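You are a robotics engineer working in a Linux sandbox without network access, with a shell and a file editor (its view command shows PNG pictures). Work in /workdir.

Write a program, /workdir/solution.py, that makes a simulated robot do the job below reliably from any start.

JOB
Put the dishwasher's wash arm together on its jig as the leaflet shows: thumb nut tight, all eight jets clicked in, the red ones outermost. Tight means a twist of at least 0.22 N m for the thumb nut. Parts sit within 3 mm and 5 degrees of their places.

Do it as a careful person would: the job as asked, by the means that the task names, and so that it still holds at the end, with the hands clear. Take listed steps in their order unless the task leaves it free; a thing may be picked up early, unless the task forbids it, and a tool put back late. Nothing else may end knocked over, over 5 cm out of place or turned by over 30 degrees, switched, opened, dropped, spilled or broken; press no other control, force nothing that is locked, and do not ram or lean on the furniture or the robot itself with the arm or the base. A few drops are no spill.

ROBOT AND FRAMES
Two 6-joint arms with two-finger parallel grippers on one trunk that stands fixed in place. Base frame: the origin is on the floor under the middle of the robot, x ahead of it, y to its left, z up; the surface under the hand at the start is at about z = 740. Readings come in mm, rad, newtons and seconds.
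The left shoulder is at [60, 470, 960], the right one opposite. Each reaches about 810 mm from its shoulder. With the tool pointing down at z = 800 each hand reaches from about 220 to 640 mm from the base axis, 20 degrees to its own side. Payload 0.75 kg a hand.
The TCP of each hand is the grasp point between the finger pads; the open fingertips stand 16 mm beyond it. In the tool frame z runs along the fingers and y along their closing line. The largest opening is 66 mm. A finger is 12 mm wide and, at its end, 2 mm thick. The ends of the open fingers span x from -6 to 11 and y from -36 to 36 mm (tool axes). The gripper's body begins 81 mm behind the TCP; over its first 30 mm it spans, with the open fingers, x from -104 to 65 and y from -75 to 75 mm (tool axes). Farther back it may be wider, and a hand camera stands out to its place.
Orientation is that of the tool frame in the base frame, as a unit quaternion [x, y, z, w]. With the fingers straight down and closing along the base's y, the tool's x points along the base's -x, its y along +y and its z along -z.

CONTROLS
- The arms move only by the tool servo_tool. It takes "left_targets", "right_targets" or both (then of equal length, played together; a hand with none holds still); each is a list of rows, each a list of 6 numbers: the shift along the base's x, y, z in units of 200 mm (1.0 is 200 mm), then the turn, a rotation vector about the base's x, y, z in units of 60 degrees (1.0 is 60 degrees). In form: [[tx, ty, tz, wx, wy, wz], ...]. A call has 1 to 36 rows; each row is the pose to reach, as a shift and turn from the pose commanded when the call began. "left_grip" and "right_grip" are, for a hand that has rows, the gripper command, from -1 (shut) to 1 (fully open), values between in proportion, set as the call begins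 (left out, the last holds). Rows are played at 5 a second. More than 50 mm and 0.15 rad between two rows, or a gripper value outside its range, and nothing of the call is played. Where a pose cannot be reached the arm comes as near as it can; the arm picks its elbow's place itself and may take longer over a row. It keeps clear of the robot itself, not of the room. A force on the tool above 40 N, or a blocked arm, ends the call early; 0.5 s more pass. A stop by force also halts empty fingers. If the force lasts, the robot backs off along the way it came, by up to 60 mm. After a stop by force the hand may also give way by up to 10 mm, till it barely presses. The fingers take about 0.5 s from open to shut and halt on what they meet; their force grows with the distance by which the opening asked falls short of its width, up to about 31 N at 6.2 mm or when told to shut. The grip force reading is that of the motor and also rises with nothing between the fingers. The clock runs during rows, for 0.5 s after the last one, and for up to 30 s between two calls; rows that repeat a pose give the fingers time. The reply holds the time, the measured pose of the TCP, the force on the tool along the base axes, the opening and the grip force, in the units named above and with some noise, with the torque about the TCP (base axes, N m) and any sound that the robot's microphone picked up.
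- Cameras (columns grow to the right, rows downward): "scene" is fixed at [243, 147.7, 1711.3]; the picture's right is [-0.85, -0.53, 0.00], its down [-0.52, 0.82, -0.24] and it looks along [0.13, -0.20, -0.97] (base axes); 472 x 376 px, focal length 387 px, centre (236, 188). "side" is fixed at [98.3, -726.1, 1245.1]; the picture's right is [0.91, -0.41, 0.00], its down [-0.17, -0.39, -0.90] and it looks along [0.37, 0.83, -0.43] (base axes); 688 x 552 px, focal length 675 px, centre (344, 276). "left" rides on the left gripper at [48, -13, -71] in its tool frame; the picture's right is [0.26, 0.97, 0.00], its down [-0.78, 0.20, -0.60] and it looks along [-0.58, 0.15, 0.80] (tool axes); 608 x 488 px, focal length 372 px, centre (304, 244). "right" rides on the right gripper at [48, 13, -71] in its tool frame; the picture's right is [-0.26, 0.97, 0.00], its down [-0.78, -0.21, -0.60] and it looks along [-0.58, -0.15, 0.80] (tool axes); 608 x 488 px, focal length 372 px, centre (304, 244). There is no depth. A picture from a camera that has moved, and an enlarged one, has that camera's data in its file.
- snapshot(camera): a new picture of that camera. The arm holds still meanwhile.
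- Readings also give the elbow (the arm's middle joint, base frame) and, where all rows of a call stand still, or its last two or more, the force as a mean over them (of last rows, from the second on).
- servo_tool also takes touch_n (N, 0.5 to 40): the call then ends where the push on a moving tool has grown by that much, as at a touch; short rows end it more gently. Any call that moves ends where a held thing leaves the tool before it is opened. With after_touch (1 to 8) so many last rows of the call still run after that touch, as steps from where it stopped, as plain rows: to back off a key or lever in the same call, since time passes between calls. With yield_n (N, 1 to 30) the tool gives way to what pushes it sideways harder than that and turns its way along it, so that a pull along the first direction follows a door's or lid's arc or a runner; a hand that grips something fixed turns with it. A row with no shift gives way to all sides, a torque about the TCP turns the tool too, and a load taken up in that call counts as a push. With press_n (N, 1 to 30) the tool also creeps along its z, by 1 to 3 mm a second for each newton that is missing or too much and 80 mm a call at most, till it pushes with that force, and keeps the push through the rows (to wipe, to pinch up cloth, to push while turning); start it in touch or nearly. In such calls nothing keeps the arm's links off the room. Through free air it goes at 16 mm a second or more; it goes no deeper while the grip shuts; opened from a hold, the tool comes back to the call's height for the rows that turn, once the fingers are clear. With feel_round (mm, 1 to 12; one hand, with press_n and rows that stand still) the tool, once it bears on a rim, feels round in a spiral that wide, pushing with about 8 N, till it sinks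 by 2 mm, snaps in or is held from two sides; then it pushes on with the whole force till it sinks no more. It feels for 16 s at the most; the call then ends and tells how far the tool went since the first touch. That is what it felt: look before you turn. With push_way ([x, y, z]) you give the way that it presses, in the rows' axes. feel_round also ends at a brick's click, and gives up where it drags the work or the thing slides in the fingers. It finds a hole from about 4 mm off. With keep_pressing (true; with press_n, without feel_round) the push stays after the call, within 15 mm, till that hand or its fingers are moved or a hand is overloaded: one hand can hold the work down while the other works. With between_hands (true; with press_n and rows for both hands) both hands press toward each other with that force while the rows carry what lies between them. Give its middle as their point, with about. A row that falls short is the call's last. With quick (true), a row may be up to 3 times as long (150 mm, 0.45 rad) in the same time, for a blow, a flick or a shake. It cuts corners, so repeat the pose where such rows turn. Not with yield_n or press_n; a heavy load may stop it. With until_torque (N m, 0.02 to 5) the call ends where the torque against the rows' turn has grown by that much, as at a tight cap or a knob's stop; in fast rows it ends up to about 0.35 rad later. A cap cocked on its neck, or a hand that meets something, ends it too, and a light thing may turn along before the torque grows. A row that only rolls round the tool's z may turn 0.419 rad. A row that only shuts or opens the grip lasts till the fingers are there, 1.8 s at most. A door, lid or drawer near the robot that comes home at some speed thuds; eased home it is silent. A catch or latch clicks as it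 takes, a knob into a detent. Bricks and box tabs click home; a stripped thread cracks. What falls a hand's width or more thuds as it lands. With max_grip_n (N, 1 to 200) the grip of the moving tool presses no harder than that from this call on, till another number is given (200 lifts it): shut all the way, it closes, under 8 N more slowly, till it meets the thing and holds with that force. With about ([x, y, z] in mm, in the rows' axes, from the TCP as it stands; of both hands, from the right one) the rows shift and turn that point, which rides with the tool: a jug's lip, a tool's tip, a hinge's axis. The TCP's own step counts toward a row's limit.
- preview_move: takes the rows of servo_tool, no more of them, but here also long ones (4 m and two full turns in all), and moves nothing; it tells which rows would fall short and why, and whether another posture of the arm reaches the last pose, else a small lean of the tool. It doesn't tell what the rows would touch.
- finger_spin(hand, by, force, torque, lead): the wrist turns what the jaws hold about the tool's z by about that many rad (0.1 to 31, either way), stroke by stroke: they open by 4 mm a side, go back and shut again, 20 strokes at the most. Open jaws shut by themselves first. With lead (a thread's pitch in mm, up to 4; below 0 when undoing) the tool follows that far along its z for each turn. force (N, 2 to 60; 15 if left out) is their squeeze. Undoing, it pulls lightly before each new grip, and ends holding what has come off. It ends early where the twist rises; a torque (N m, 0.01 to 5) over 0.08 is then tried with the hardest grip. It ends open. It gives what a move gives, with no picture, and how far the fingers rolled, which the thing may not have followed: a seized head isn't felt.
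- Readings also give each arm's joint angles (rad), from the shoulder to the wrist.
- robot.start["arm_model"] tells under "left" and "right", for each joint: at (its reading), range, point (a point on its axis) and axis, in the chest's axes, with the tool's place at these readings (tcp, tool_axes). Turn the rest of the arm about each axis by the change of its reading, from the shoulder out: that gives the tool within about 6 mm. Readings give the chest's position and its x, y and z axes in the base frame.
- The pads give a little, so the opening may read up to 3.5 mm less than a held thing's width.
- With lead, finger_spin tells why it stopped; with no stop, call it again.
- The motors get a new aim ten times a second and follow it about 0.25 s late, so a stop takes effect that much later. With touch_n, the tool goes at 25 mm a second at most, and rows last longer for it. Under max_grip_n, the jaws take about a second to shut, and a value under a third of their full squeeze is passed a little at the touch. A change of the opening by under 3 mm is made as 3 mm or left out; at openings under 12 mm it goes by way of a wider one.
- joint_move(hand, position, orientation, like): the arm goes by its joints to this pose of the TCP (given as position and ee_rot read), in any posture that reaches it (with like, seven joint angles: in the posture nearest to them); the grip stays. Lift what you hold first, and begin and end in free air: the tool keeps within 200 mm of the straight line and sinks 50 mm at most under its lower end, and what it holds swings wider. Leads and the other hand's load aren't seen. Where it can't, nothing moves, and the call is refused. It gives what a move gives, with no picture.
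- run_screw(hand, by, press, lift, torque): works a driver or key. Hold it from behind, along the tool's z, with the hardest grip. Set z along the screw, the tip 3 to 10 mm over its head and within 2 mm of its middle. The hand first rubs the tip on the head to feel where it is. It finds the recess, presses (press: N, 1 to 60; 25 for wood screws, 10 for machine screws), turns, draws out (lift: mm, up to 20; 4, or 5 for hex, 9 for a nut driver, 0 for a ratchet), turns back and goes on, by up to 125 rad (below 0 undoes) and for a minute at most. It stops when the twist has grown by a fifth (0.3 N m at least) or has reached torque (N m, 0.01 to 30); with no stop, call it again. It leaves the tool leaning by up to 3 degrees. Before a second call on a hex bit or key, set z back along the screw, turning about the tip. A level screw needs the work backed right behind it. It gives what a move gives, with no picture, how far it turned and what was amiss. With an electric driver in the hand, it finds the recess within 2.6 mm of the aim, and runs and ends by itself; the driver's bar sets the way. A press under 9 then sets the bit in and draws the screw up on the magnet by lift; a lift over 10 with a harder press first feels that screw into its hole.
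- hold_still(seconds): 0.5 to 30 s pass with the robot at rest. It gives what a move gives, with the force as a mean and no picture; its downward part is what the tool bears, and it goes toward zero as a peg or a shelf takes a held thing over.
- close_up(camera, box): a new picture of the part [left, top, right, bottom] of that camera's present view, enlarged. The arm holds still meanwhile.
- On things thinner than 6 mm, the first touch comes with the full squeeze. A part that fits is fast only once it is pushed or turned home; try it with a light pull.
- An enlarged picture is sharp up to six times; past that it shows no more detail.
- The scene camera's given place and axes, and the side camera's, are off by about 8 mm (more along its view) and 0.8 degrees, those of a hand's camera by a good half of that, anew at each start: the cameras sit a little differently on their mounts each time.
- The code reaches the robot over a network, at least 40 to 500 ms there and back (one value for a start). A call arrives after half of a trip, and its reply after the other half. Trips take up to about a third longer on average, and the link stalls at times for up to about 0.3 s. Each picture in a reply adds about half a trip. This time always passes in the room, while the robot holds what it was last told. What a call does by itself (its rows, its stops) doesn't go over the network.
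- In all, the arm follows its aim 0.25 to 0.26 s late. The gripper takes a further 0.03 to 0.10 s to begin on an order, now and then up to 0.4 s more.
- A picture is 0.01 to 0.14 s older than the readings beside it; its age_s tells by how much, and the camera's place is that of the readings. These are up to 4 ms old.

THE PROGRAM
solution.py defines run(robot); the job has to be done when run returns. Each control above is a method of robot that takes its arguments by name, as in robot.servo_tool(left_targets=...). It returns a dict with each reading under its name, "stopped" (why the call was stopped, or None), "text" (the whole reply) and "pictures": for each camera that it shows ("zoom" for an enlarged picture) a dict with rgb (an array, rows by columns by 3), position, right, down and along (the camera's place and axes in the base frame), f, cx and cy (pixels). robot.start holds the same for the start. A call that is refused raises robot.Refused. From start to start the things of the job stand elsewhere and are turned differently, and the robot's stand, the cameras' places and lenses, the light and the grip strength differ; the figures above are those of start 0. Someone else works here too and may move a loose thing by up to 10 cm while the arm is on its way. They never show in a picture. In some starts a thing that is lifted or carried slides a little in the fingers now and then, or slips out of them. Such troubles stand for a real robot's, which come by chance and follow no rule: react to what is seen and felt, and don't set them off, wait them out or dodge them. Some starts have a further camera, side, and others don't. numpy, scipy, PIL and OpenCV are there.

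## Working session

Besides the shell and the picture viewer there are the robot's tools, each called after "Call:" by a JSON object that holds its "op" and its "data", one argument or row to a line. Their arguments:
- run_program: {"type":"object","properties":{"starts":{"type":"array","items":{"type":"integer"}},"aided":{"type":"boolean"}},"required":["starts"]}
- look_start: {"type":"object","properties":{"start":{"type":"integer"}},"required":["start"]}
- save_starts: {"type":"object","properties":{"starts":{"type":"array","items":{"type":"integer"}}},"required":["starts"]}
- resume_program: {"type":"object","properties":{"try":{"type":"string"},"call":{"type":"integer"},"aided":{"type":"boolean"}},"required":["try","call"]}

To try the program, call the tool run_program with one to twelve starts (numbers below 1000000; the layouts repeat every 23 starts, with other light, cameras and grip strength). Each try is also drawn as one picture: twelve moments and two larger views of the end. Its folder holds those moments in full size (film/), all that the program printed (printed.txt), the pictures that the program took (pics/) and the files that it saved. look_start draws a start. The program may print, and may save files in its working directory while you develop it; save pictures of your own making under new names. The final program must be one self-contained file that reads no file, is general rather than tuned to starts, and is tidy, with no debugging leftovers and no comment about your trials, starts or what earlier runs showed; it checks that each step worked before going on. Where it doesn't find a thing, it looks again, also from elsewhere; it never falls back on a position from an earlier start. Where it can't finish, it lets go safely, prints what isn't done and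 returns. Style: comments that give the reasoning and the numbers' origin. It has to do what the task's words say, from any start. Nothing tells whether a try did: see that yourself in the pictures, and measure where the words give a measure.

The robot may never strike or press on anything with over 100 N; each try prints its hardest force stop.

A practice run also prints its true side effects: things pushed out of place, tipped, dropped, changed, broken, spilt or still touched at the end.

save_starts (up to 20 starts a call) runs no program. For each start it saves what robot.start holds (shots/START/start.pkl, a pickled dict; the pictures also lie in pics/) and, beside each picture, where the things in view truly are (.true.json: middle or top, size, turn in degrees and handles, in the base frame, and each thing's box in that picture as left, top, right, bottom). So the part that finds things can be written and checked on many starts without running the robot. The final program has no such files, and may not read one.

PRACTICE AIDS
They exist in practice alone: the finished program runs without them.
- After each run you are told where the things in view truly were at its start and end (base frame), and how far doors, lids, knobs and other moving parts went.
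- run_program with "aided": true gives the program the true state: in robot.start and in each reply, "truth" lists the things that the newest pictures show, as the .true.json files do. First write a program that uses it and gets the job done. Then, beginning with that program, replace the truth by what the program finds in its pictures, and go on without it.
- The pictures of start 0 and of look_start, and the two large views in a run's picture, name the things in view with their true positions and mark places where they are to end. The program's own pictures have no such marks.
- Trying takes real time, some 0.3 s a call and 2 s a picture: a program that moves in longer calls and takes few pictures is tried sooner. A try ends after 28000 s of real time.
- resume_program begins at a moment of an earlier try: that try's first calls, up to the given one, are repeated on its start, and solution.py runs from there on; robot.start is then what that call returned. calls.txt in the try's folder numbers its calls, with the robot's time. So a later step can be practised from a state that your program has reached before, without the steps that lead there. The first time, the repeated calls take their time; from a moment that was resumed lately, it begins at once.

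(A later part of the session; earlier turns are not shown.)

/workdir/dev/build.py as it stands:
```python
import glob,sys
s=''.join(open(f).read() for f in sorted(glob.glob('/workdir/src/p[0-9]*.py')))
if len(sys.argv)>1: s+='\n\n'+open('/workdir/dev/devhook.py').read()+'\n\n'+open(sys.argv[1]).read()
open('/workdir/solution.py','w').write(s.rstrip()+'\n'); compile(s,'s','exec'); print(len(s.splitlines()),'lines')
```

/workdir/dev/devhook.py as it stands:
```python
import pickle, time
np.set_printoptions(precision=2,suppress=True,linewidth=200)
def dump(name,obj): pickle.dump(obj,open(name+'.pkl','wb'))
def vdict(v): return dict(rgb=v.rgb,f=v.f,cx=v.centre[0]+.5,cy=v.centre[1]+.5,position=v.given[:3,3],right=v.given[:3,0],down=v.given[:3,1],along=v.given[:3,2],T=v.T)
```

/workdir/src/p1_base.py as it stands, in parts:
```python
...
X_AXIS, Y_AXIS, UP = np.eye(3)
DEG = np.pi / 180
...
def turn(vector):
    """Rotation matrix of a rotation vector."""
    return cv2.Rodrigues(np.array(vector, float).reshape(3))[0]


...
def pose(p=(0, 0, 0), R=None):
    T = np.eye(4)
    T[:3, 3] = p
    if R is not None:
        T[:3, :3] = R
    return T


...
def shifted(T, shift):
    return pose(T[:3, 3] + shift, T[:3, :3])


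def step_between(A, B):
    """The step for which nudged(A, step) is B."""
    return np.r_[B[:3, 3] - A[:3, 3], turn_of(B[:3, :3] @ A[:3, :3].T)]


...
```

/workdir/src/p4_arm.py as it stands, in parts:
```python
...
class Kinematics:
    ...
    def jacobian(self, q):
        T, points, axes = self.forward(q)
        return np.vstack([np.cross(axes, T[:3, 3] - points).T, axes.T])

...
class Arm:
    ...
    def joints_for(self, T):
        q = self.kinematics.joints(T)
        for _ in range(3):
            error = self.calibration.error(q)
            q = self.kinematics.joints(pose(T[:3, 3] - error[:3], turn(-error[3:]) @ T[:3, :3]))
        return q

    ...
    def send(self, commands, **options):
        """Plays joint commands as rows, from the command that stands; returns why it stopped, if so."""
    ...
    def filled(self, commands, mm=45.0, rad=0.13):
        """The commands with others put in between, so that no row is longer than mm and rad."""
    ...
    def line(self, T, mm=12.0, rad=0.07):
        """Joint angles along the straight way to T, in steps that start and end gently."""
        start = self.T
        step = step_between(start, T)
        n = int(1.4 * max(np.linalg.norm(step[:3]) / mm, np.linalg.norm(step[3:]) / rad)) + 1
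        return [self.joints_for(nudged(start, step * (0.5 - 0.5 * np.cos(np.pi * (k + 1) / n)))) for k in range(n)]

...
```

```bash
cd /workdir; cut -c1-190 runs/007_start0/log.txt | sed 's/  */ /g'
```

```text
zero [0. 0. 0. 0. 0. 0.] [ 0. 0.1 0.19 0.91 0.08 -1.76] [ 0. -0. -0. 0. -0. 2.] [-0.6 0. -1.8]
zero [0. 0. 0. 0. 0. 0.] [-0. 0.29 0.3 1.27 -0.21 -1.51] [ 0. -0. -0. 0. -0. 2.] [-1.1 0.3 -0.4]
zero [0. 0. 0. 0. 0. 0.] [-0. 0.39 0.39 1.5 -0.41 -1.39] [ 1. -0. -1. 0. -0. 2.] [-1.1 0. 0. ]
zero [0. 0. 0. 0. 0. 0.] [-0. 0.48 0.49 1.74 -0.6 -1.27] [ 1. -0. -1. 0. -0. 2.] [-0.8 -0.9 -0.4]
zero [0. 0. 0. 0. 0. 0.] [-0.14 0.24 0.67 1.04 0.05 -1.52] [ 1. -1. -1. 0. 1. 2.] [ 0.6 -0.4 -0.8]
tiny [0. 0. 0. 0. 0. 0.] [-0.13 0.25 0.76 1.14 -0.06 -1.53] [ 1. -1. -1. 0. 1. 2.] [-0.6 -0.2 -0.8]
tiny [0. 0. 0. 0. 0. 0.] [-0.13 0.34 0.86 1.38 -0.25 -1.41] [ 1. -1. -1. 0. 1. 2.] [-0.4 -0.7 -0.2]
tiny [0. 0. 0. 0. 0. 0.] [-0.14 0.43 0.87 1.51 -0.34 -1.28] [ 1. -1. -1. 0. 1. 2.] [ 0.2 -0.8 0.2]
tiny [0. 0. 0. 0. 0. 0.] [-0.16 0.46 0.96 1.84 -0.34 -2.73] [ 1. -1. -1. -0. 1. 4.] [-0.4 -1. -0.6]
tiny [0. 0. 0. 0. 0. 0.] [-0.16 0.56 0.96 1.97 -0.43 -2.61] [ 1. -1. -1. -0. 1. 4.] [-0.1 -0.7 0.2]
tiny [0. 0. 0. 0. 0. 0.] [-0.17 0.55 1.07 1.72 -0.22 -2.65] [ 1. -1. -1. -0. 2. 4.] [ 0.4 0.4 -0.3]
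tiny [0. 0. 0. 0. 0. 0.] [-0.18 0.64 1.07 1.85 -0.31 -2.53] [ 1. -1. -2. -0. 2. 4.] [ 0.3 -0.1 0.3]
tiny [0. 0. 0. 0. 0. 0.] [-0.27 0.64 1.07 1.76 -0.17 -2.43] [ 1. -1. -1. -0. 2. 4.] [-0.1 0.5 -0.4]
tiny [0. 0. 0. 0. 0. 0.] [-0.27 0.65 1.16 1.86 -0.28 -2.43] [ 1. -2. -1. -0. 2. 4.] [ 0.5 -0.1 -1.5]
tiny [0. 0. 0. 0. 0. 0.] [-0.27 0.74 1.16 1.99 -0.37 -2.31] [ 2. -1. -2. -0. 2. 4.] [-0.4 0. -0.3]
x+ [0.5 0. 0. 0. 0. 0. ] [-0.25 0.75 1.16 1.84 -0.2 -2.34] [ 2. -1. -2. -0. 2. 4.] [-1. -0.3 0.3]
x+ [1. 0. 0. 0. 0. 0.] [-0.18 0.54 1.27 1.06 0.36 -2.76] [ 1. -1. -3. -0. 4. 4.] [-2.2 -0.5 -1.1]
x+ [1.5 0. 0. 0. 0. 0. ] [-0.2 0.52 1.47 0.56 0.78 -2.84] [ 1. -1. -3. -0. 5. 4.] [-1.6 -1. -1.1]
x+ [2. 0. 0. 0. 0. 0.] [ 0.11 0.64 1.67 0.86 0.39 -3.09] [ 1. -1. -5. -0. 6. 4.] [-1.3 -1.2 -0.6]
x+ [2.5 0. 0. 0. 0. 0. ] [ 0.21 0.74 1.97 1.38 -0.16 -3.07] [ 1. -1. -5. -0. 5. 4.] [-2.2 -1.6 0.3]
x+ [3. 0. 0. 0. 0. 0.] [ 0.72 1.1 2.58 1.58 -0.84 -1.82] [ 1. -1. -8. 0. 7. 2.] [-2. -2. -0.4]
x+ [3.5 0. 0. 0. 0. 0. ] [ 1.04 1.22 2.88 1.98 -1.34 -2.08] [ 0. -1. -9. 0. 8. 2.] [-2.2 -2.2 -0.6]
x+ [4. 0. 0. 0. 0. 0.] [ 1.96 0.93 3.57 2. -3.24 -0.11] [ -1. -1. -11. 0. 8. -2.] [-2.6 -1.9 -0.5]
x+ [4.5 0. 0. 0. 0. 0. ] [ 2.29 1.16 3.84 2.35 -3.67 -0.25] [ -1. -0. -13. 0. 9. -2.] [-3.2 -2.7 -0.4]
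x+ [5. 0. 0. 0. 0. 0.] [ 3.04 0.75 4.05 2.97 -3.66 -0.3 ] [ -3. -0. -14. 2. 9. -5.] [-1.6 -2. -0.2]
x+ [5.5 0. 0. 0. 0. 0. ] [ 3.94 1.55 5.45 4.79 -5.69 -0.48] [ -3. 0. -19. 2. 11. -5.] [-2.7 -1.8 -0.5]
x+ [6. 0. 0. 0. 0. 0.] [ 4.62 1.22 5.56 4.91 -6.62 -0.09] [ -5. 0. -19. 2. 10. -7.] [-2.5 -2.6 -0.3]
x+ [6.5 0. 0. 0. 0. 0. ] [ 5.33 0.83 5.67 5.84 -6.03 -1.22] [ -7. 1. -20. 4. 11. -9.] [-2.1 -2.2 -0.5]
x+ [7. 0. 0. 0. 0. 0.] [ 5.62 1.03 5.88 6.42 -6.68 -1.3 ] [ -7. 1. -22. 4. 11. -9.] [-2.6 -3.1 0.5]
x+ [7.5 0. 0. 0. 0. 0. ] [ 5.92 1.23 6.05 6.99 -7.34 -1.37] [ -7. 2. -23. 4. 10. -9.] [-2.7 -2.6 -0.4]
x+ [8. 0. 0. 0. 0. 0.] [ 6.55 0.84 6.15 6.91 -7.36 -0.79] [ -9. 2. -24. 5. 11. -12.] [-3.1 -4. -0.7]
x+ [8.5 0. 0. 0. 0. 0. ] [ 7.13 0.53 6.18 5.67 -7.21 -0.22] [-10. 3. -26. 5. 13. -14.] [-3.3 -2.4 0.8]
x+ [9. 0. 0. 0. 0. 0.] [ 7.31 0.61 5.78 5.49 -7.07 -0.29] [-10. 4. -26. 5. 12. -14.] [-3.4 -2.2 -0.2]
x+ [9.5 0. 0. 0. 0. 0. ] [ 7.84 0.66 6.57 6.3 -8.15 -0.9 ] [-11. 4. -28. 5. 13. -14.] [-3.8 -3.5 -0.4]
x+ [10. 0. 0. 0. 0. 0.] [ 8.45 1.08 7.15 6.5 -8.55 -1.22] [-11. 5. -32. 5. 15. -14.] [-3.8 -2.7 -0.5]
x- [9.5 0. 0. 0. 0. 0. ] [ 8.65 1.13 7.35 7.02 -8.55 -1.75] [-11. 5. -33. 5. 16. -14.] [-2.5 -2. 0.4]
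x- [9. 0. 0. 0. 0. 0.] [ 8.84 1.12 7.36 7.2 -8.83 -1.94] [-12. 5. -33. 5. 16. -14.] [-1.3 -0.3 0.3]
x- [8.5 0. 0. 0. 0. 0. ] [ 8.95 1.25 7.37 8.38 -7.63 -3.3 ] [-12. 6. -34. 7. 16. -14.] [-1.4 -2.4 0.4]
x- [8. 0. 0. 0. 0. 0.] [ 8.95 1.25 7.37 8.38 -7.63 -3.3 ] [-12. 6. -34. 7. 16. -14.] [-1.3 -1.1 0.3]
x- [7.5 0. 0. 0. 0. 0. ] [ 8.97 1.36 7.24 8.23 -7.45 -3.18] [-12. 6. -34. 7. 16. -14.] [0.3 0. 0.9]
x- [7. 0. 0. 0. 0. 0.] [ 8.87 1.26 6.94 7.71 -6.89 -3.2 ] [-12. 7. -34. 7. 16. -14.] [0.9 0.8 0.2]
x- [6.5 0. 0. 0. 0. 0. ] [ 8.65 1.14 6.65 7.4 -6.52 -3.05] [-12. 7. -33. 7. 16. -14.] [1. 0.8 0.5]
x- [6. 0. 0. 0. 0. 0.] [ 8.34 1.36 6.35 8.24 -5.76 -5.8 ] [-11. 7. -32. 7. 15. -10.] [1. 0.4 0.7]
x- [5.5 0. 0. 0. 0. 0. ] [ 8.12 1.24 6.05 7.93 -5.4 -5.65] [-11. 7. -31. 7. 14. -10.] [2.3 1.8 0.4]
x- [5. 0. 0. 0. 0. 0.] [ 7.65 1.43 5.66 6.07 -5.54 -3.6 ] [-10. 7. -31. 5. 15. -10.] [1.3 1.6 1.3]
x- [4.5 0. 0. 0. 0. 0. ] [ 7.22 1.51 5.36 5.95 -5.01 -3.73] [ -9. 7. -30. 5. 14. -9.] [1.3 1.2 0.7]
x- [4. 0. 0. 0. 0. 0.] [ 5.83 1.23 4.06 3.65 -1.75 -4.05] [ -7. 7. -26. 5. 15. -7.] [2.1 0.5 0.5]
x- [3.5 0. 0. 0. 0. 0. ] [ 5.42 1.3 3.67 3.26 -1.35 -4.67] [ -6. 7. -25. 4. 14. -5.] [0.9 1.7 0.5]
x- [3. 0. 0. 0. 0. 0.] [ 5.13 1.26 3.36 2.9 -1.42 -4. ] [ -6. 7. -23. 4. 13. -5.] [1.9 1.4 0.4]
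x- [2.5 0. 0. 0. 0. 0. ] [ 4.61 1.61 2.97 3.45 -0.6 -4.81] [ -5. 7. -23. 4. 12. -3.] [1. 2. 0.2]
x- [2. 0. 0. 0. 0. 0.] [ 3.67 0.76 1.75 1.29 1.77 -4.74] [ -5. 7. -18. 4. 11. -3.] [2.9 2.8 1. ]
x- [1.5 0. 0. 0. 0. 0. ] [ 3.24 0.85 1.55 -0.15 0.93 -3.33] [ -3. 7. -17. 2. 11. -2.] [1.6 1.2 1.1]
x- [1. 0. 0. 0. 0. 0.] [ 2.26 0.47 0.25 -1.35 3.2 -4.29] [ -3. 7. -13. 2. 9. 0.] [2.9 3.4 0.1]
x- [0.5 0. 0. 0. 0. 0. ] [ 1.82 0.62 0.09 -0.59 3.68 -5.44] [ -2. 6. -12. 2. 8. 2.] [2. 1.6 0.6]
x- [0. 0. 0. 0. 0. 0.] [ 1.14 1.22 0.18 -1.37 3. -4.12] [ 0. 6. -11. 0. 9. 4.] [2.1 1.7 0. ]
x- [-0.5 0. 0. 0. 0. 0. ] [ 0.93 1.21 -0.03 -1.09 2.85 -3.81] [ 1. 6. -10. 0. 7. 4.] [ 3. 1.9 -0.2]
x- [-1. 0. 0. 0. 0. 0.] [ 0.74 1.12 -0.13 -1.51 3.32 -3.73] [ 1. 6. -10. 0. 8. 4.] [1.7 1.5 0.6]
x- [-1.5 0. 0. 0. 0. 0. ] [ 0.41 1.03 -0.43 -1.97 3.74 -3.99] [ 1. 6. -8. -0. 7. 5.] [2.6 2.5 1.2]
x- [-2. 0. 0. 0. 0. 0.] [-0.79 0.54 -1.65 -3.91 5.04 -5.11] [ 3. 5. -3. -2. 5. 9.] [3.1 1.3 0.7]
x- [-2.5 0. 0. 0. 0. 0. ] [-1.07 0.55 -1.75 -4.29 5.56 -4.81] [ 3. 5. -3. -2. 6. 9.] [ 2.2 0.6 -0.2]
x- [-3. 0. 0. 0. 0. 0.] [-1.38 0.63 -1.91 -4.45 5.94 -4.38] [ 4. 5. -2. -2. 6. 9.] [3.4 1.9 0.3]
x- [-3.5 0. 0. 0. 0. 0. ] [-1.78 0.73 -2.02 -4.86 6.03 -4.81] [ 5. 4. -1. -3. 6. 11.] [ 3.4 2. -0.3]
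x- [-4. 0. 0. 0. 0. 0.] [-2.48 1.1 -2.12 -4.48 6.6 -4.48] [ 6. 4. -0. -3. 5. 12.] [ 3.1 2.7 -0.4]
x- [-4.5 0. 0. 0. 0. 0. ] [-2.88 0.94 -2.52 -5.3 7.85 -5.76] [ 6. 4. 1. -3. 6. 14.] [2.3 2.2 0.2]
x- [-5. 0. 0. 0. 0. 0.] [-3.07 0.85 -2.64 -4.69 7.37 -5.54] [ 6. 3. 2. -3. 4. 14.] [3.3 2.1 0.3]
z- [-5. 0. -1. 0. 0. 0.] [-2.99 1.1 -2.62 -3.74 5.2 -5.64] [ 7. 3. 3. -5. 1. 16.] [2.7 2.1 0.6]
z- [-5. 0. -2. 0. 0. 0.] [-3.48 1.24 -3.14 -2.08 4.37 -6.15] [ 8. 2. 7. -5. -3. 18.] [2.8 2.5 0.4]
z- [-5. 0. -3. 0. 0. 0.] [-4.17 1.13 -3.94 -3. 5.62 -5.44] [ 9. 2. 9. -5. -4. 18.] [ 3.3 2. -0.4]
z- [-5. 0. -4. 0. 0. 0.] [-4.18 1.13 -4.04 -2.07 4.78 -5.28] [ 9. 2. 11. -5. -7. 18.] [1.8 2.4 0.9]
z- [-5. 0. -5. 0. 0. 0.] [-3.95 1.45 -3.95 0.05 2.88 -4.97] [ 9. 2. 11. -5. -10. 18.] [1.8 2.5 0.8]
z- [-5. 0. -6. 0. 0. 0.] [-3.87 1.63 -4.05 0.83 2.2 -4.74] [ 9. 2. 12. -5. -12. 18.] [1.4 0.8 0.5]
z- [-5. 0. -7. 0. 0. 0.] [-3.86 1.63 -4.35 1.06 -0.17 -3.14] [ 9. 2. 14. -7. -15. 18.] [2.3 2.2 0.8]
z- [-5. 0. -8. 0. 0. 0.] [-3.74 1.56 -4.46 1.64 -0.74 -3.29] [ 9. 2. 15. -7. -17. 18.] [0.7 2. 0.2]
z- [-5. 0. -9. 0. 0. 0.] [-3.77 1.63 -4.72 3.05 -1.92 -2.95] [ 9. 1. 17. -7. -20. 18.] [2.5 2.2 0.9]
z- [ -5. 0. -10. 0. 0. 0.] [-3.67 1.83 -4.83 5.36 -3.51 -3.51] [ 9. 1. 18. -7. -24. 19.] [2. 1.7 0.8]
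z- [ -5. 0. -11. 0. 0. 0.] [-3.66 2.02 -4.83 5.37 -4.55 -2.54] [ 9. 1. 19. -8. -25. 19.] [1.6 0.6 0.8]
z- [ -5. 0. -12. 0. 0. 0.] [-3.62 2.07 -5.27 6.97 -5.01 -4.22] [ 9. 1. 20. -8. -29. 21.] [1.3 1.4 1.3]
z- [ -5. 0. -13. 0. 0. 0.] [-3.85 1.89 -5.96 6.53 -5.03 -3.67] [ 10. 2. 22. -8. -31. 21.] [0.4 1.7 0.8]
z- [ -5. 0. -14. 0. 0. 0.] [-3.58 2.16 -6.05 8.51 -6.85 -3.41] [ 9. 2. 23. -8. -34. 21.] [1.7 0.6 1. ]
z- [ -5. 0. -15. 0. 0. 0.] [-3.55 2.67 -6.06 10.62 -8.54 -2.64] [ 10. 2. 24. -8. -38. 21.] [0.9 0.7 0.9]
z- [ -5. 0. -16. 0. 0. 0.] [ -3.37 2.75 -6.45 11.31 -10.44 -3. ] [ 10. 2. 25. -10. -41. 23.] [1.2 0.4 1.5]
z- [ -5. 0. -17. 0. 0. 0.] [ -3.19 2.55 -6.94 11.62 -10.78 -3.32] [ 10. 3. 26. -10. -43. 23.] [0.4 0.6 1.6]
z- [ -5. 0. -18. 0. 0. 0.] [ -3.07 2.76 -7.23 12.76 -11.71 -3.05] [ 10. 3. 27. -10. -46. 23.] [1.2 0.1 1. ]
z- [ -5. 0. -19. 0. 0. 0.] [ -3.57 2.65 -7.44 12.29 -11.07 -2.58] [ 10. 2. 29. -10. -46. 23.] [0.7 0.7 1. ]
z- [ -5. 0. -20. 0. 0. 0.] [ -3.57 2.55 -8.35 13.98 -12.47 -2.3 ] [ 10. 3. 32. -10. -52. 23.] [-0.1 0.1 1.4]
z- [ -5. 0. -21. 0. 0. 0.] [ -3.59 2.54 -9.12 13.55 -11.94 -2.24] [ 10. 4. 32. -10. -53. 23.] [1.1 0.5 1.7]
z- [ -5. 0. -22. 0. 0. 0.] [ -4.07 2.24 -10.84 13.48 -12.25 -3.04] [ 10. 5. 37. -12. -59. 26.] [0.4 1.8 0.4]
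z- [ -5. 0. -23. 0. 0. 0.] [ -4.15 1.97 -11.56 12.49 -11.29 -3.26] [ 10. 6. 38. -12. -60. 26.] [-0.1 -0.8 1.4]
z- [ -5. 0. -24. 0. 0. 0.] [ -4.28 1.94 -13.63 10.06 -8.75 -3.11] [ 10. 11. 38. -12. -60. 26.] [-1. -0.5 1.5]
z- [ -5. 0. -25. 0. 0. 0.] [ -4.1 2.22 -13.92 12.13 -10.53 -2.7 ] [ 10. 11. 39. -12. -65. 26.] [ 0.2 -0.6 1.1]
roll [ -5. 0. -25. 0.58 0.38 -1.88] [ -4.09 2.33 -14.24 11.79 -10.16 -2.57] [ 10. 12. 38. -12. -65. 26.] [ 0.6 -0.5 0.4]
roll [ -5. 0. -25. 1.15 0.76 -3.75] [ -4.09 2.43 -14.72 12.16 -10.36 -2.36] [ 10. 13. 39. -12. -67. 26.] [ 0.1 -0.3 1.9]
roll [ -5. 0. -25. 1.73 1.15 -5.63] [ -4.17 2.14 -14.93 10.28 -10.84 -1.2 ] [ 11. 13. 40. -14. -66. 26.] [ 0.6 -0.3 0.9]
roll [ -5. 0. -25. 2.3 1.53 -7.51] [ -4.18 2.03 -15.22 10.38 -10.91 -1.24] [ 11. 13. 41. -14. -67. 26.] [-0.9 -0.2 1.1]
roll [ -5. 0. -25. 2.88 1.91 -9.38] [ -4.85 2.37 -15.56 13.82 -6.14 -6.3 ] [ 10. 14. 41. -8. -67. 28.] [-0.4 -0.4 0.4]
roll [ -5. 0. -25. 3.45 2.29 -11.26] [ -4.94 2.27 -15.76 13.98 -5.32 -8.19] [ 10. 14. 41. -8. -67. 30.] [ 0.1 -0.1 0.9]
roll [ -5. 0. -25. 4.03 2.68 -13.14] [ -4.95 2.17 -16.05 13.56 -4.92 -8.3 ] [ 10. 14. 41. -8. -67. 30.] [-0.7 -0.8 1.8]
roll [ -5. 0. -25. 4.6 3.06 -15.02] [ -4.87 2.15 -16.33 13.36 -4.74 -8.39] [ 10. 15. 41. -8. -67. 30.] [-0.9 0.3 -0.1]
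roll [ -5. 0. -25. 5.18 3.44 -16.89] [ -4.96 2.06 -16.53 12.93 -4.32 -8.41] [ 10. 15. 41. -8. -67. 30.] [-0.3 -1.1 0.8]
roll [ -5. 0. -25. 5.76 3.82 -18.77] [ -5. 2.03 -16.62 13.15 -4.53 -8.33] [ 10. 15. 42. -8. -68. 30.] [-0.6 0.2 1.3]
roll [ -5. 0. -25. 6.33 4.2 -20.65] [ -4.47 2.46 -16.64 17.14 -6.75 -10.93] [ 10. 15. 43. -8. -73. 33.] [ 0.2 -0.4 0.5]
roll [ -5. 0. -25. 6.91 4.59 -22.52] [ -4.46 2.27 -16.65 16.88 -6.58 -11.18] [ 10. 15. 43. -8. -73. 33.] [0.5 1.3 0.4]
roll [ -5. 0. -25. 7.48 4.97 -24.4 ] [ -4.83 2.45 -16.85 18.66 -4.15 -13.08] [ 10. 15. 43. -5. -73. 33.] [-0.4 0. -0.3]
roll [ -5. 0. -25. 8.06 5.35 -26.28] [ -4.83 2.35 -17.04 18.33 -3.85 -13.2 ] [ 9. 15. 43. -5. -73. 33.] [-0.4 -0.5 -0.6]
roll [ -5. 0. -25. 8.63 5.73 -28.15] [ -4.45 1.14 -17.33 16.72 -2.19 -30.35] [ 9. 16. 43. -14. -69. 56.] [-1.4 -1.4 -0.5]
y+ [ -5. 0.5 -25. 8.63 5.73 -28.15] [ -4.47 1.02 -17.42 16.33 -1. -32.43] [ 9. 16. 42. -14. -68. 58.] [-1.7 -2.5 0.6]
y+ [ -5. 1. -25. 8.63 5.73 -28.15] [ -4.54 1.37 -17.45 16.11 -0.88 -33.72] [ 10. 17. 41. -15. -67. 61.] [-2.5 -2.2 0.3]
y+ [ -5. 1.5 -25. 8.63 5.73 -28.15] [ -4.55 1.65 -17.44 16.5 -1.14 -33.35] [ 11. 17. 41. -15. -67. 61.] [-0.9 -2.2 0. ]
y+ [ -5. 2. -25. 8.63 5.73 -28.15] [ -4.56 1.76 -17.34 16.63 -0.6 -34.97] [ 11. 18. 40. -15. -66. 63.] [-1.8 -1.1 0.5]
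y+ [ -5. 2.5 -25. 8.63 5.73 -28.15] [ -5.66 2.15 -18.56 12.44 2.43 -34.49] [ 14. 20. 39. -17. -62. 66.] [-1.9 -3.1 1. ]
y+ [ -5. 3. -25. 8.63 5.73 -28.15] [ -5.45 2.45 -18.45 12.81 2.12 -34.4 ] [ 14. 21. 38. -17. -62. 66.] [-2.2 -1.5 0.2]
y+ [ -5. 3.5 -25. 8.63 5.73 -28.15] [ -5.18 2.91 -18.03 12.73 2.11 -34.3 ] [ 14. 22. 35. -17. -60. 66.] [-3.2 -2.9 -1. ]
y+ [ -5. 4. -25. 8.63 5.73 -28.15] [ -4.96 3.32 -18.31 12.59 2.34 -34.12] [ 14. 24. 33. -17. -59. 66.] [-2.5 -3.3 0.2]
y+ [ -5. 4.5 -25. 8.63 5.73 -28.15] [ -5.05 4.15 -18.75 12.76 2.9 -34.57] [ 16. 26. 31. -17. -59. 68.] [-2.1 -2.9 0. ]
y+ [ -5. 5. -25. 8.63 5.73 -28.15] [ -4.97 4.43 -18.64 13.35 2.4 -34.3 ] [ 16. 26. 30. -17. -59. 68.] [-2.7 -2. 0.6]
y+ [ -5. 5.5 -25. 8.63 5.73 -28.15] [ -5.15 5.15 -18.34 13.74 1.48 -35.24] [ 18. 26. 29. -19. -59. 72.] [-2.5 -1.9 -0.1]
y+ [ -5. 6. -25. 8.63 5.73 -28.15] [ -5.05 5.47 -18.24 13.86 1.17 -34.84] [ 18. 27. 27. -19. -59. 72.] [-1.8 -2.5 0.5]
y+ [ -5. 6.5 -25. 8.63 5.73 -28.15] [ -4.88 5.73 -18.34 13.44 1.49 -34.76] [ 18. 28. 26. -19. -58. 72.] [-1.6 -1.8 0. ]
y+ [ -5. 7. -25. 8.63 5.73 -28.15] [ -4.78 6.03 -18.24 13.88 1.15 -34.54] [ 19. 28. 25. -19. -58. 72.] [-2.3 -1.7 0. ]
y+ [ -5. 7.5 -25. 8.63 5.73 -28.15] [ -5.29 7. -18.51 12.67 1.42 -33.94] [ 21. 30. 23. -21. -56. 75.] [-2.5 -4. -1.2]
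```

```bash
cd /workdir
cat > dev/e4.py <<'EOF'
class A2(Arm):
    play=np.array([2.5,14,6,2,2,3])/1000; kick=.2; soft=True
    side=np.zeros(6)
    def follow(self,path,wait=1,extra=0,**o):
        before,side,cs=self.q,self.side,[]
        q0=before
        for q in path:
            side=np.where(np.abs(q-before)>self.dead,np.sign(q-before),side)
            cs.append(q+self.lead+self.play*(side-self.side)+extra); before=q
        stop=self.send(self.filled(cs+cs[-1:]*wait),**o)
        self.side=side
    dead=np.array([.4,1.5,.8,2,2,4])/1000
    def settle(self,T,tries=12,hist=None):
        stuck=np.zeros(6)
        for i in range(tries):
            e=step_between(self.T,T)
            hist.append(e*[1,1,1,57.3,57.3,57.3])
            if np.hypot(*e[:2])<.4 and abs(e[2])<1 and np.linalg.norm(e[3:])<.7*DEG: return i
            q=self.q
            if self.soft:
                J=self.kinematics.jacobian(q); W=1/np.array([.2,.2,.6,.006,.006,.006]); S=np.array([6,3,6,3,3,10])/1000
                dq=np.linalg.solve((J*W[:,None]).T@(J*W[:,None])+np.diag(1/S**2),(J*W[:,None]).T@(e*W))
            else: dq=self.joints_for(T)-q
            self.follow([q+dq],extra=self.kick*self.play*(stuck==np.sign(dq))*stuck)
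            stuck=np.sign(dq)*((self.q-q)*np.sign(dq)<.3*np.abs(dq))*(np.abs(dq)>self.dead)
        return 99
def run(robot):
    A={h:A2(robot,h) for h in('left','right')}
    a=A['left']; g=np.array([-1.5,-.1,1.6,0,1.64,0]); q0=a.q; a.follow([q0+(g-q0)*k/10 for k in range(1,11)])
    a=A['right']; s=-1
    T=pose([430,s*130,900],turn([-s*.2,-.3,0])@np.diag([-1.,1,-1])); q0=a.q; q1=a.joints_for(T)
    a.follow([q0+(q1-q0)*k/10 for k in range(1,11)])
    f=open('log.txt','w')
    P=np.array([2.5,14,6,2,2,3])/1000
    for name,play,kick,soft in(('plain',P*0,0,False),('kick',P,.2,False),('soft',P,.2,True),('soft.6',P*.6,.3,True)):
        a.play,a.kick,a.soft=play,kick,soft; rng=np.random.default_rng(1); res=[]
        for k in range(12):
            T=pose(np.array([430,-100,900])+rng.uniform(-1,1,3)*[60,80,10],turn([0,0,rng.uniform(-.5,.5)])@turn([-s*.2,-.3,0])@np.diag([-1.,1,-1]))
            a.follow(a.line(shifted(T,25*UP),30),wait=0); a.follow(a.line(T))
            h=[]; n=a.settle(T,hist=h); res.append(n)
            print(name,k,n,file=f); print(np.array(h),file=f)
        print(name,res)
EOF
python3 dev/build.py dev/e4.py
```

```text
775 lines
```

Call:
{"op": "run_program", "data": {
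  "starts": [0]
}}

```text
start 0: the program ran to its end; ended at 690 s after 511 calls; force stops 0; side effects: none; picture: runs/008_start0/film.png
truly, at the start (base frame, mm): bearing bush middle [457.0, -252.0, 758.0], turned -45.0 degrees; wash arm middle [554.0, -67.0, 755.0], turned -92.0 degrees; thrust ring middle [356.0, -177.0, 747.0], turned 94.0 degrees; thumb nut middle [362.0, -240.0, 750.0], turned -140.0 degrees; blue jet middle [426.0, 111.0, 750.0], turned 167.0 degrees; blue jet middle [387.0, -91.0, 750.0], turned 94.0 degrees; blue jet middle [460.0, -135.0, 756.0], turned -19.0 degrees; red jet middle [467.0, 152.0, 750.0], turned 12.0 degrees; blue jet middle [251.0, 144.0, 748.0], turned -174.0 degrees; blue jet middle [360.0, 181.0, 750.0], turned 163.0 degrees; blue jet middle [328.0, -112.0, 750.0], turned -147.0 degrees; red jet middle [335.0, -64.0, 750.0], turned 75.0 degrees; jet drainer middle [345.0, 60.0, 749.0], turned -90.0 degrees; scrap tray middle [385.0, 300.0, 756.0], turned -90.0 degrees; knurled nut middle [475.0, 445.0, 890.0], turned -90.0 degrees; spray guard middle [475.0, 445.0, 872.0], turned -90.0 degrees
truly, at the end (base frame, mm): bearing bush middle [457.0, -252.0, 758.0], turned -45.0 degrees; wash arm middle [554.0, -67.0, 755.0], turned -92.0 degrees; thrust ring middle [356.0, -177.0, 747.0], turned 94.0 degrees; thumb nut middle [362.0, -240.0, 750.0], turned -140.0 degrees; blue jet middle [426.0, 111.0, 750.0], turned 167.0 degrees; blue jet middle [387.0, -91.0, 750.0], turned 94.0 degrees; blue jet middle [460.0, -135.0, 756.0], turned -19.0 degrees; red jet middle [467.0, 152.0, 750.0], turned 12.0 degrees; blue jet middle [251.0, 144.0, 748.0], turned -174.0 degrees; blue jet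 middle [360.0, 181.0, 750.0], turned 163.0 degrees; blue jet middle [328.0, -112.0, 750.0], turned -147.0 degrees; red jet middle [335.0, -64.0, 750.0], turned 75.0 degrees; jet drainer middle [345.0, 60.0, 749.0], turned -90.0 degrees; wash arm leaflet middle [787.0, -47.0, 873.0], turned -90.0 degrees; scrap tray middle [385.0, 300.0, 756.0], turned -90.0 degrees
plain [99, 99, 10, 99, 99, 99, 99, 8, 4, 99, 99, 99]
kick [3, 99, 99, 2, 4, 5, 99, 99, 1, 6, 99, 2]
soft [10, 5, 11, 99, 99, 5, 99, 4, 4, 9, 99, 2]
soft.6 [99, 4, 99, 11, 2, 99, 10, 8, 3, 99, 9, 7]
```

```bash
cd /workdir; sed 's/  */ /g' runs/008_start0/log.txt | awk '/^plain [013] /||/^kick [1267] /||/^soft [346] /{p=1;print;next} /^[a-z]/{p=0} p' | paste -sd' ' | sed 's/ \([a-z]\)/\n\1/g; s/\] \[/|/g'
```

```text
plain 0 99 [[-0.51 -2.88 -5.39 -0.18 0.13 -0.26]  [ 0.42 -1.44 0.19 -0.12 0.11 -0.17]  [ 0.61 -0.53 1.69 -0.05 -0.05 0.06]  [ 0.3 0.07 1.99 -0.09 -0.16 0.06]  [-0.18 0.89 2.28 0.17 -0.02 -0.03]  [-0.01 1.15 2.61 0.24 -0.11 0.03]  [ 0.91 2.38 2.9 0.65 -0.46 0.15]  [ 0.7 0.47 2.21 0.16 -0.22 -0.21]  [-0.5 -0.72 -0.3 -0.01 -0.04 -0.06]  [-0.96 -1.22 -0.71 -0.13 0.1 -0.07]  [-0.85 -1.01 0.57 -0.19 0.18 -0.04]  [-0.27 -0.62 1.27 -0.1 0.08 -0.05]]
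plain 1 99 [[ 0.43 -1.74 -12.96 -0.47 0.72 -0.45]  [ -0.2 -0.81 -8.91 -0.86 0.75 -0.17]  [ -0.28 0.32 2.17 -0.19 -0.05 0.27]  [ 1.01 2.05 3.26 0.37 -0.46 0.15]  [ -0.5 2.33 2.67 0.32 -0.08 0.37]  [ 0.15 1.24 2.15 0.31 -0.25 -0.01]  [ -0.17 0.33 1.44 0.21 -0.18 -0.04]  [ 0.43 -1.07 0.75 0.09 0.02 -0. ]  [ 0.31 -1.29 0.56 0.01 0.08 -0.02]  [ 0.22 -1.28 0.56 0. 0.09 -0.01]  [ -0.19 -0.58 0.86 -0.24 -0.32 -0.1 ]  [ -1.37 0.33 0.94 0.04 0. -0.07]]
plain 3 99 [[-0.72 -4.23 -6.96 -0.71 0.44 -0.05]  [ 0.1 -1.64 -0.65 -0.07 0.02 -0.09]  [ 1.39 1.06 3.05 0.41 -0.22 -0.11]  [ 0.66 2.21 3.59 0.46 -0.32 0.19]  [ 0.38 1.83 3.48 0.37 -0.26 0.18]  [ 0.27 1.33 2.97 0.36 -0.18 -0. ]  [ 0.37 0.53 2.47 0.14 -0.29 0.09]  [-0.5 -0.13 1.46 0.04 -0.08 0.04]  [-0.6 -0.43 1.06 -0.01 -0.04 0.03]  [-0.3 -0.61 0.93 -0.03 -0.04 -0. ]  [-0.21 -0.6 0.64 0.08 0.05 -0.18]  [-0.44 -1.04 0.65 -0.11 0.13 -0.11]]
kick 1 99 [[-0.95 2.47 -5.47 -0.47 0.66 0.15]  [ 1.83 0.54 1.94 -0.05 -0.3 0.35]  [ 0.78 0.3 -0.02 0.43 -0.04 -0.56]  [-0.89 -0.19 -0.43 -0.15 0.08 0.25]  [-0.49 0.12 0.47 -0.08 0.1 0.01]  [-0.15 0.95 -0.45 0.41 -0.2 -0.17]  [-0.87 -0.66 -0.45 -0.14 0.11 -0.08]  [ 0.55 0.04 1.63 0.05 -0.1 -0.06]  [ 0.21 0.71 0.75 0.17 -0.07 0.46]  [-0.08 -0.5 0.25 -0.05 -0.01 -0.03]  [-0.49 -1.11 -0.43 -0.23 0.14 -0.06]  [ 0.43 -0.38 0.18 -0.02 -0. -0.25]]
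kick 2 99 [[-0.63 1.19 -5.83 -0.29 0.25 -0.49]  [ 0.47 0.71 1.16 -0.06 -0.16 0.16]  [-0.04 -0.85 1.15 0.4 0.14 0.15]  [-0.05 -0.47 1.26 -0.08 -0.31 -0.29]  [ 0.85 0.9 0.67 0.13 -0.08 0.28]  [ 0.32 -0.02 -1.01 -0.13 -0.1 -0.21]  [-2.37 -0.88 -2.44 -0.43 0.74 0.28]  [ 0.04 -0.81 -1.51 0.03 0.27 -0.19]  [ 2.15 0.02 1.68 0.08 -0.53 0.12]  [ 0.75 1.51 2.87 0.62 -0.13 -0.13]  [-1.43 0.31 1.66 -0.19 0.03 -0.23]  [ 0.04 0.94 1.57 0.31 -0.24 0.39]]
kick 6 99 [[ 0.32 -0.13 -1.77 -0.28 0.22 -0.27]  [ 0.38 0.47 2.72 0.19 -0.21 0.06]  [-0.32 0.46 1.23 0.05 -0.16 0.48]  [-0.09 -0.24 1.02 0.24 -0.04 -0.32]  [ 0. -0.54 2.03 0.04 0.02 -0.19]  [ 0.4 -0.04 1.13 0.04 -0.09 0.12]  [-0.88 -1.12 -2.88 -0.17 0.14 0.19]  [-0.93 -0.15 -2.38 -0.18 0.11 0.24]  [ 0.7 1.28 1.53 0.16 -0.12 -0.04]  [ 0.76 0.56 1.24 0.04 -0.01 -0.17]  [-0.69 -1.05 -3.57 -0.19 0.18 -0.15]  [ 0.78 -0.43 -0.97 -0.03 -0.04 0.1 ]]
kick 7 99 [[ 0.19 -0.7 -4.07 -0.23 0.47 0.26]  [ 0.47 -0.39 -2.59 -0.23 -0.06 -0.26]  [ 0.16 0.78 -0.37 -0.18 -0.01 0.16]  [-0.13 0.89 3.53 0.33 -0.28 0.28]  [ 0.36 -0.32 3.24 0.19 -0.13 0.04]  [ 0.46 -0.02 3.14 0.39 -0.14 -0.25]  [-0.71 0.7 -0.98 0.06 0.04 0.02]  [-0.53 0.59 -1.37 -0.04 0.03 0.22]  [ 0.46 0.07 -0.45 -0.09 0.06 -0.09]  [ 0.97 0.59 -0.08 0.22 -0.1 -0.2 ]  [-0.32 -0.54 -0.97 -0.32 0.1 0.13]  [-1.21 -0.29 -1.28 -0.27 0.25 0.13]]
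soft 3 99 [[-0.81 -1.96 -1.15 0.05 -0.16 0.1 ]  [-0.11 0.95 2.36 0.47 -0.32 0.02]  [-0.43 -2.04 -1.04 0.19 -0.03 -0.07]  [-0.93 0.76 1.46 0.35 -0.42 -0.08]  [ 0.48 0.05 1.38 0.29 -0.47 0.01]  [ 0.23 0.61 -0.91 0.17 -0.37 0.03]  [-0.34 0.45 -1.13 0.11 -0.25 0.22]  [-0.45 0.05 -1.53 0.1 -0.19 0.1 ]  [ 0.19 -0.76 -1.33 0.11 -0.16 -0.03]  [ 0.77 -0.26 -0.03 0.29 -0.12 -0.29]  [-0.83 1.15 0.36 0.32 -0.15 -0.07]  [ 0.37 0.17 0.74 0.22 -0.25 0.15]]
soft 4 99 [[-0.02 0.81 -6.64 -0.07 0.23 0.2 ]  [ 0.07 -0.2 -2.22 -0.05 -0.04 0.19]  [-0.7 -1.31 -2.33 -0.31 0.25 0.13]  [ 0.77 2.92 3.16 0.52 -0.16 0.1 ]  [ 1.11 0.9 3.25 0.32 -0.16 -0.17]  [ 0.18 -0.09 1.85 0.07 -0.04 -0.03]  [-0.2 -0.09 1.37 0.02 0.02 -0.01]  [-0.71 -0.49 -0.63 -0.09 0.13 0.04]  [ 0.67 -0.03 -1.43 -0.1 0.1 0.06]  [-0.03 0.29 -1.82 -0.16 0.14 0.15]  [-1.01 -0.19 -2.33 -0.23 0.43 -0.01]  [ 0.2 0.63 0.16 0.05 0.16 -0.19]]
soft 6 99 [[-0.79 -0.22 -0.89 0.06 0.16 0.35]  [ 0.63 -0.81 1.7 -0.18 -0.2 0.15]  [-0.06 1.38 2.1 0.1 -0.41 0.06]  [-0.79 -1. -1.79 -0.1 0.01 -0.01]  [-0.78 -1.23 -2.19 -0.11 0.06 -0.03]  [ 1.2 -0.04 0.93 0.16 -0.32 -0.15]  [ 0.2 1.18 0.63 0.22 -0.25 0.27]  [-0.02 1.05 -0.17 0.24 -0.17 0.07]  [ 0.11 -0.71 -1.58 -0.11 -0.18 -0.15]  [-0.7 -0.94 -1.07 -0.29 0.04 -0.29]  [-0.59 -0.54 -0.86 -0.38 -0.04 0.1 ]  [ 0.09 1.07 -0.29 0.1 -0.2 0.11]]
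```

```bash
cd /workdir; cat > dev/e5.py <<'EOF'
class A2(Arm):
    play=np.array([2.5,14,6,2,2,3])/1000
    side=np.zeros(6)
    dead=np.array([.4,1.5,.8,2,2,4])/1000
    def follow(self,path,wait=1,**o):
        before,side,cs=self.q,self.side,[]
        for q in path:
            side=np.where(np.abs(q-before)>self.dead,np.sign(q-before),side)
            cs.append(q+self.lead+self.play*(side-self.side)); before=q
        stop=self.send(self.filled(cs+cs[-1:]*wait),**o)
        self.side=side
    def step(self,dq,rows,scale):
        side=np.where(np.abs(dq)>self.dead,np.sign(dq),self.side)
        c=self.q+self.lead; d=dq+scale*self.play*(side-self.side)
        self.send([c+d*(k+1)/rows for k in range(rows)]); self.side=side
def run(robot):
    A={h:A2(robot,h) for h in('left','right')}
    a=A['left']; g=np.array([-1.5,-.1,1.6,0,1.64,0]); q0=a.q; a.follow([q0+(g-q0)*k/10 for k in range(1,11)])
    a=A['right']; s=-1
    T=pose([430,s*130,900],turn([-s*.2,-.3,0])@np.diag([-1.,1,-1])); q0=a.q; q1=a.joints_for(T)
    a.follow([q0+(q1-q0)*k/10 for k in range(1,11)])
    out={}
    for gain,rows,scale in((0,3,0),(.6,1,.5),(.6,4,.5),(.6,4,1),(.9,4,0),(.4,4,.7)):
        rng=np.random.default_rng(1); res=[]
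        for k in range(8):
            T=pose(np.array([430,-100,900])+rng.uniform(-1,1,3)*[60,80,10],turn([0,0,rng.uniform(-.5,.5)])@turn([-s*.2,-.3,0])@np.diag([-1.,1,-1]))
            a.follow(a.line(shifted(T,35*UP),30)); a.follow(a.line(shifted(T,12*UP)))
            h=[]
            for i in range(8):
                e=step_between(a.T,T); h.append(e.copy()); e*=gain; e[2]=-1.5
                a.step(np.linalg.solve(a.kinematics.jacobian(a.q),e),rows,scale)
            res.append(h)
        res=np.array(res); out[gain,rows,scale]=res
        print(gain,rows,scale,'rms',np.sqrt((res[:,:,:2]**2).sum(2).mean(0)),'step',np.sqrt((np.diff(res[:,3:,:2],axis=1)**2).sum(2).mean()).round(2),'z',res[:,:,2].mean(0))
    dump('log',out)
EOF
python3 dev/build.py dev/e5.py
```

```text
768 lines
```

Call:
{"op": "run_program", "data": {
  "starts": [1]
}}

```text
start 1: the program ran to its end; ended at 871 s after 482 calls; force stops 0; side effects: none; picture: runs/009_start1/film.png
truly, at the start (base frame, mm): bearing bush middle [292.0, 89.0, 758.0], turned 17.0 degrees; wash arm middle [584.0, 283.0, 755.0], turned -92.0 degrees; thrust ring middle [357.0, 127.0, 747.0], turned 19.0 degrees; thumb nut middle [298.0, -61.0, 750.0], turned -36.0 degrees; blue jet middle [369.0, -21.0, 750.0], turned 97.0 degrees; blue jet middle [376.0, 66.0, 750.0], turned 141.0 degrees; blue jet middle [482.0, 61.0, 756.0], turned 131.0 degrees; red jet middle [430.0, 319.0, 750.0], turned -33.0 degrees; blue jet middle [530.0, 326.0, 750.0], turned -157.0 degrees; blue jet middle [497.0, 405.0, 749.0], turned -92.0 degrees; blue jet middle [625.0, 42.0, 750.0], turned 25.0 degrees; red jet middle [441.0, -25.0, 750.0], turned 44.0 degrees; jet drainer middle [345.0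, 260.0, 749.0], turned -90.0 degrees; scrap tray middle [385.0, 500.0, 756.0], turned -90.0 degrees; spray guard middle [475.0, 645.0, 872.0], turned -90.0 degrees; wash arm leaflet middle [795.0, 116.0, 873.0], turned -86.0 degrees
truly, at the end (base frame, mm): bearing bush middle [292.0, 89.0, 758.0], turned 17.0 degrees; wash arm middle [584.0, 283.0, 755.0], turned -92.0 degrees; thrust ring middle [357.0, 127.0, 747.0], turned 19.0 degrees; thumb nut middle [298.0, -61.0, 750.0], turned -36.0 degrees; blue jet middle [369.0, -21.0, 750.0], turned 97.0 degrees; blue jet middle [376.0, 66.0, 750.0], turned 141.0 degrees; blue jet middle [482.0, 61.0, 756.0], turned 131.0 degrees; red jet middle [430.0, 319.0, 750.0], turned -33.0 degrees; blue jet middle [530.0, 326.0, 750.0], turned -157.0 degrees; blue jet middle [497.0, 405.0, 749.0], turned -92.0 degrees; blue jet middle [625.0, 42.0, 750.0], turned 25.0 degrees; red jet middle [441.0, -25.0, 750.0], turned 44.0 degrees; jet drainer middle [345.0, 260.0, 749.0], turned -90.0 degrees; wash arm leaflet middle [795.0, 116.0, 873.0], turned -86.0 degrees
0 3 0 rms [2.22 2.35 2.29 2.3  2.34 2.33 2.24 2.41] step 0.42 z [-11.26  -9.49  -8.37  -6.73  -5.29  -3.76  -2.54  -0.49]
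0.6 1 0.5 rms [2.18 1.43 0.78 0.59 0.57 0.68 0.51 0.71] step 0.79 z [-11.88  -9.14  -8.11  -7.04  -5.4   -3.73  -2.44  -0.99]
0.6 4 0.5 rms [1.65 1.11 1.18 1.   0.94 0.84 0.82 0.99] step 1.15 z [-11.95  -8.96  -6.93  -6.38  -4.84  -3.08  -1.6    0.25]
0.6 4 1 rms [1.33 1.58 1.63 1.91 1.51 1.89 1.55 1.46] step 2.6 z [-11.84 -10.49  -8.36  -6.45  -4.5   -2.48  -2.22  -0.66]
0.9 4 0 rms [1.97 2.23 0.84 1.48 1.   0.71 1.06 0.79] step 0.94 z [-11.23  -7.04  -5.29  -4.83  -3.3   -1.47  -0.52   1.25]
0.4 4 0.7 rms [1.84 1.23 0.78 0.78 0.9  0.85 0.77 0.77] step 1.03 z [-11.84  -9.72  -7.9   -6.81  -5.51  -3.26  -1.68  -0.55]
```

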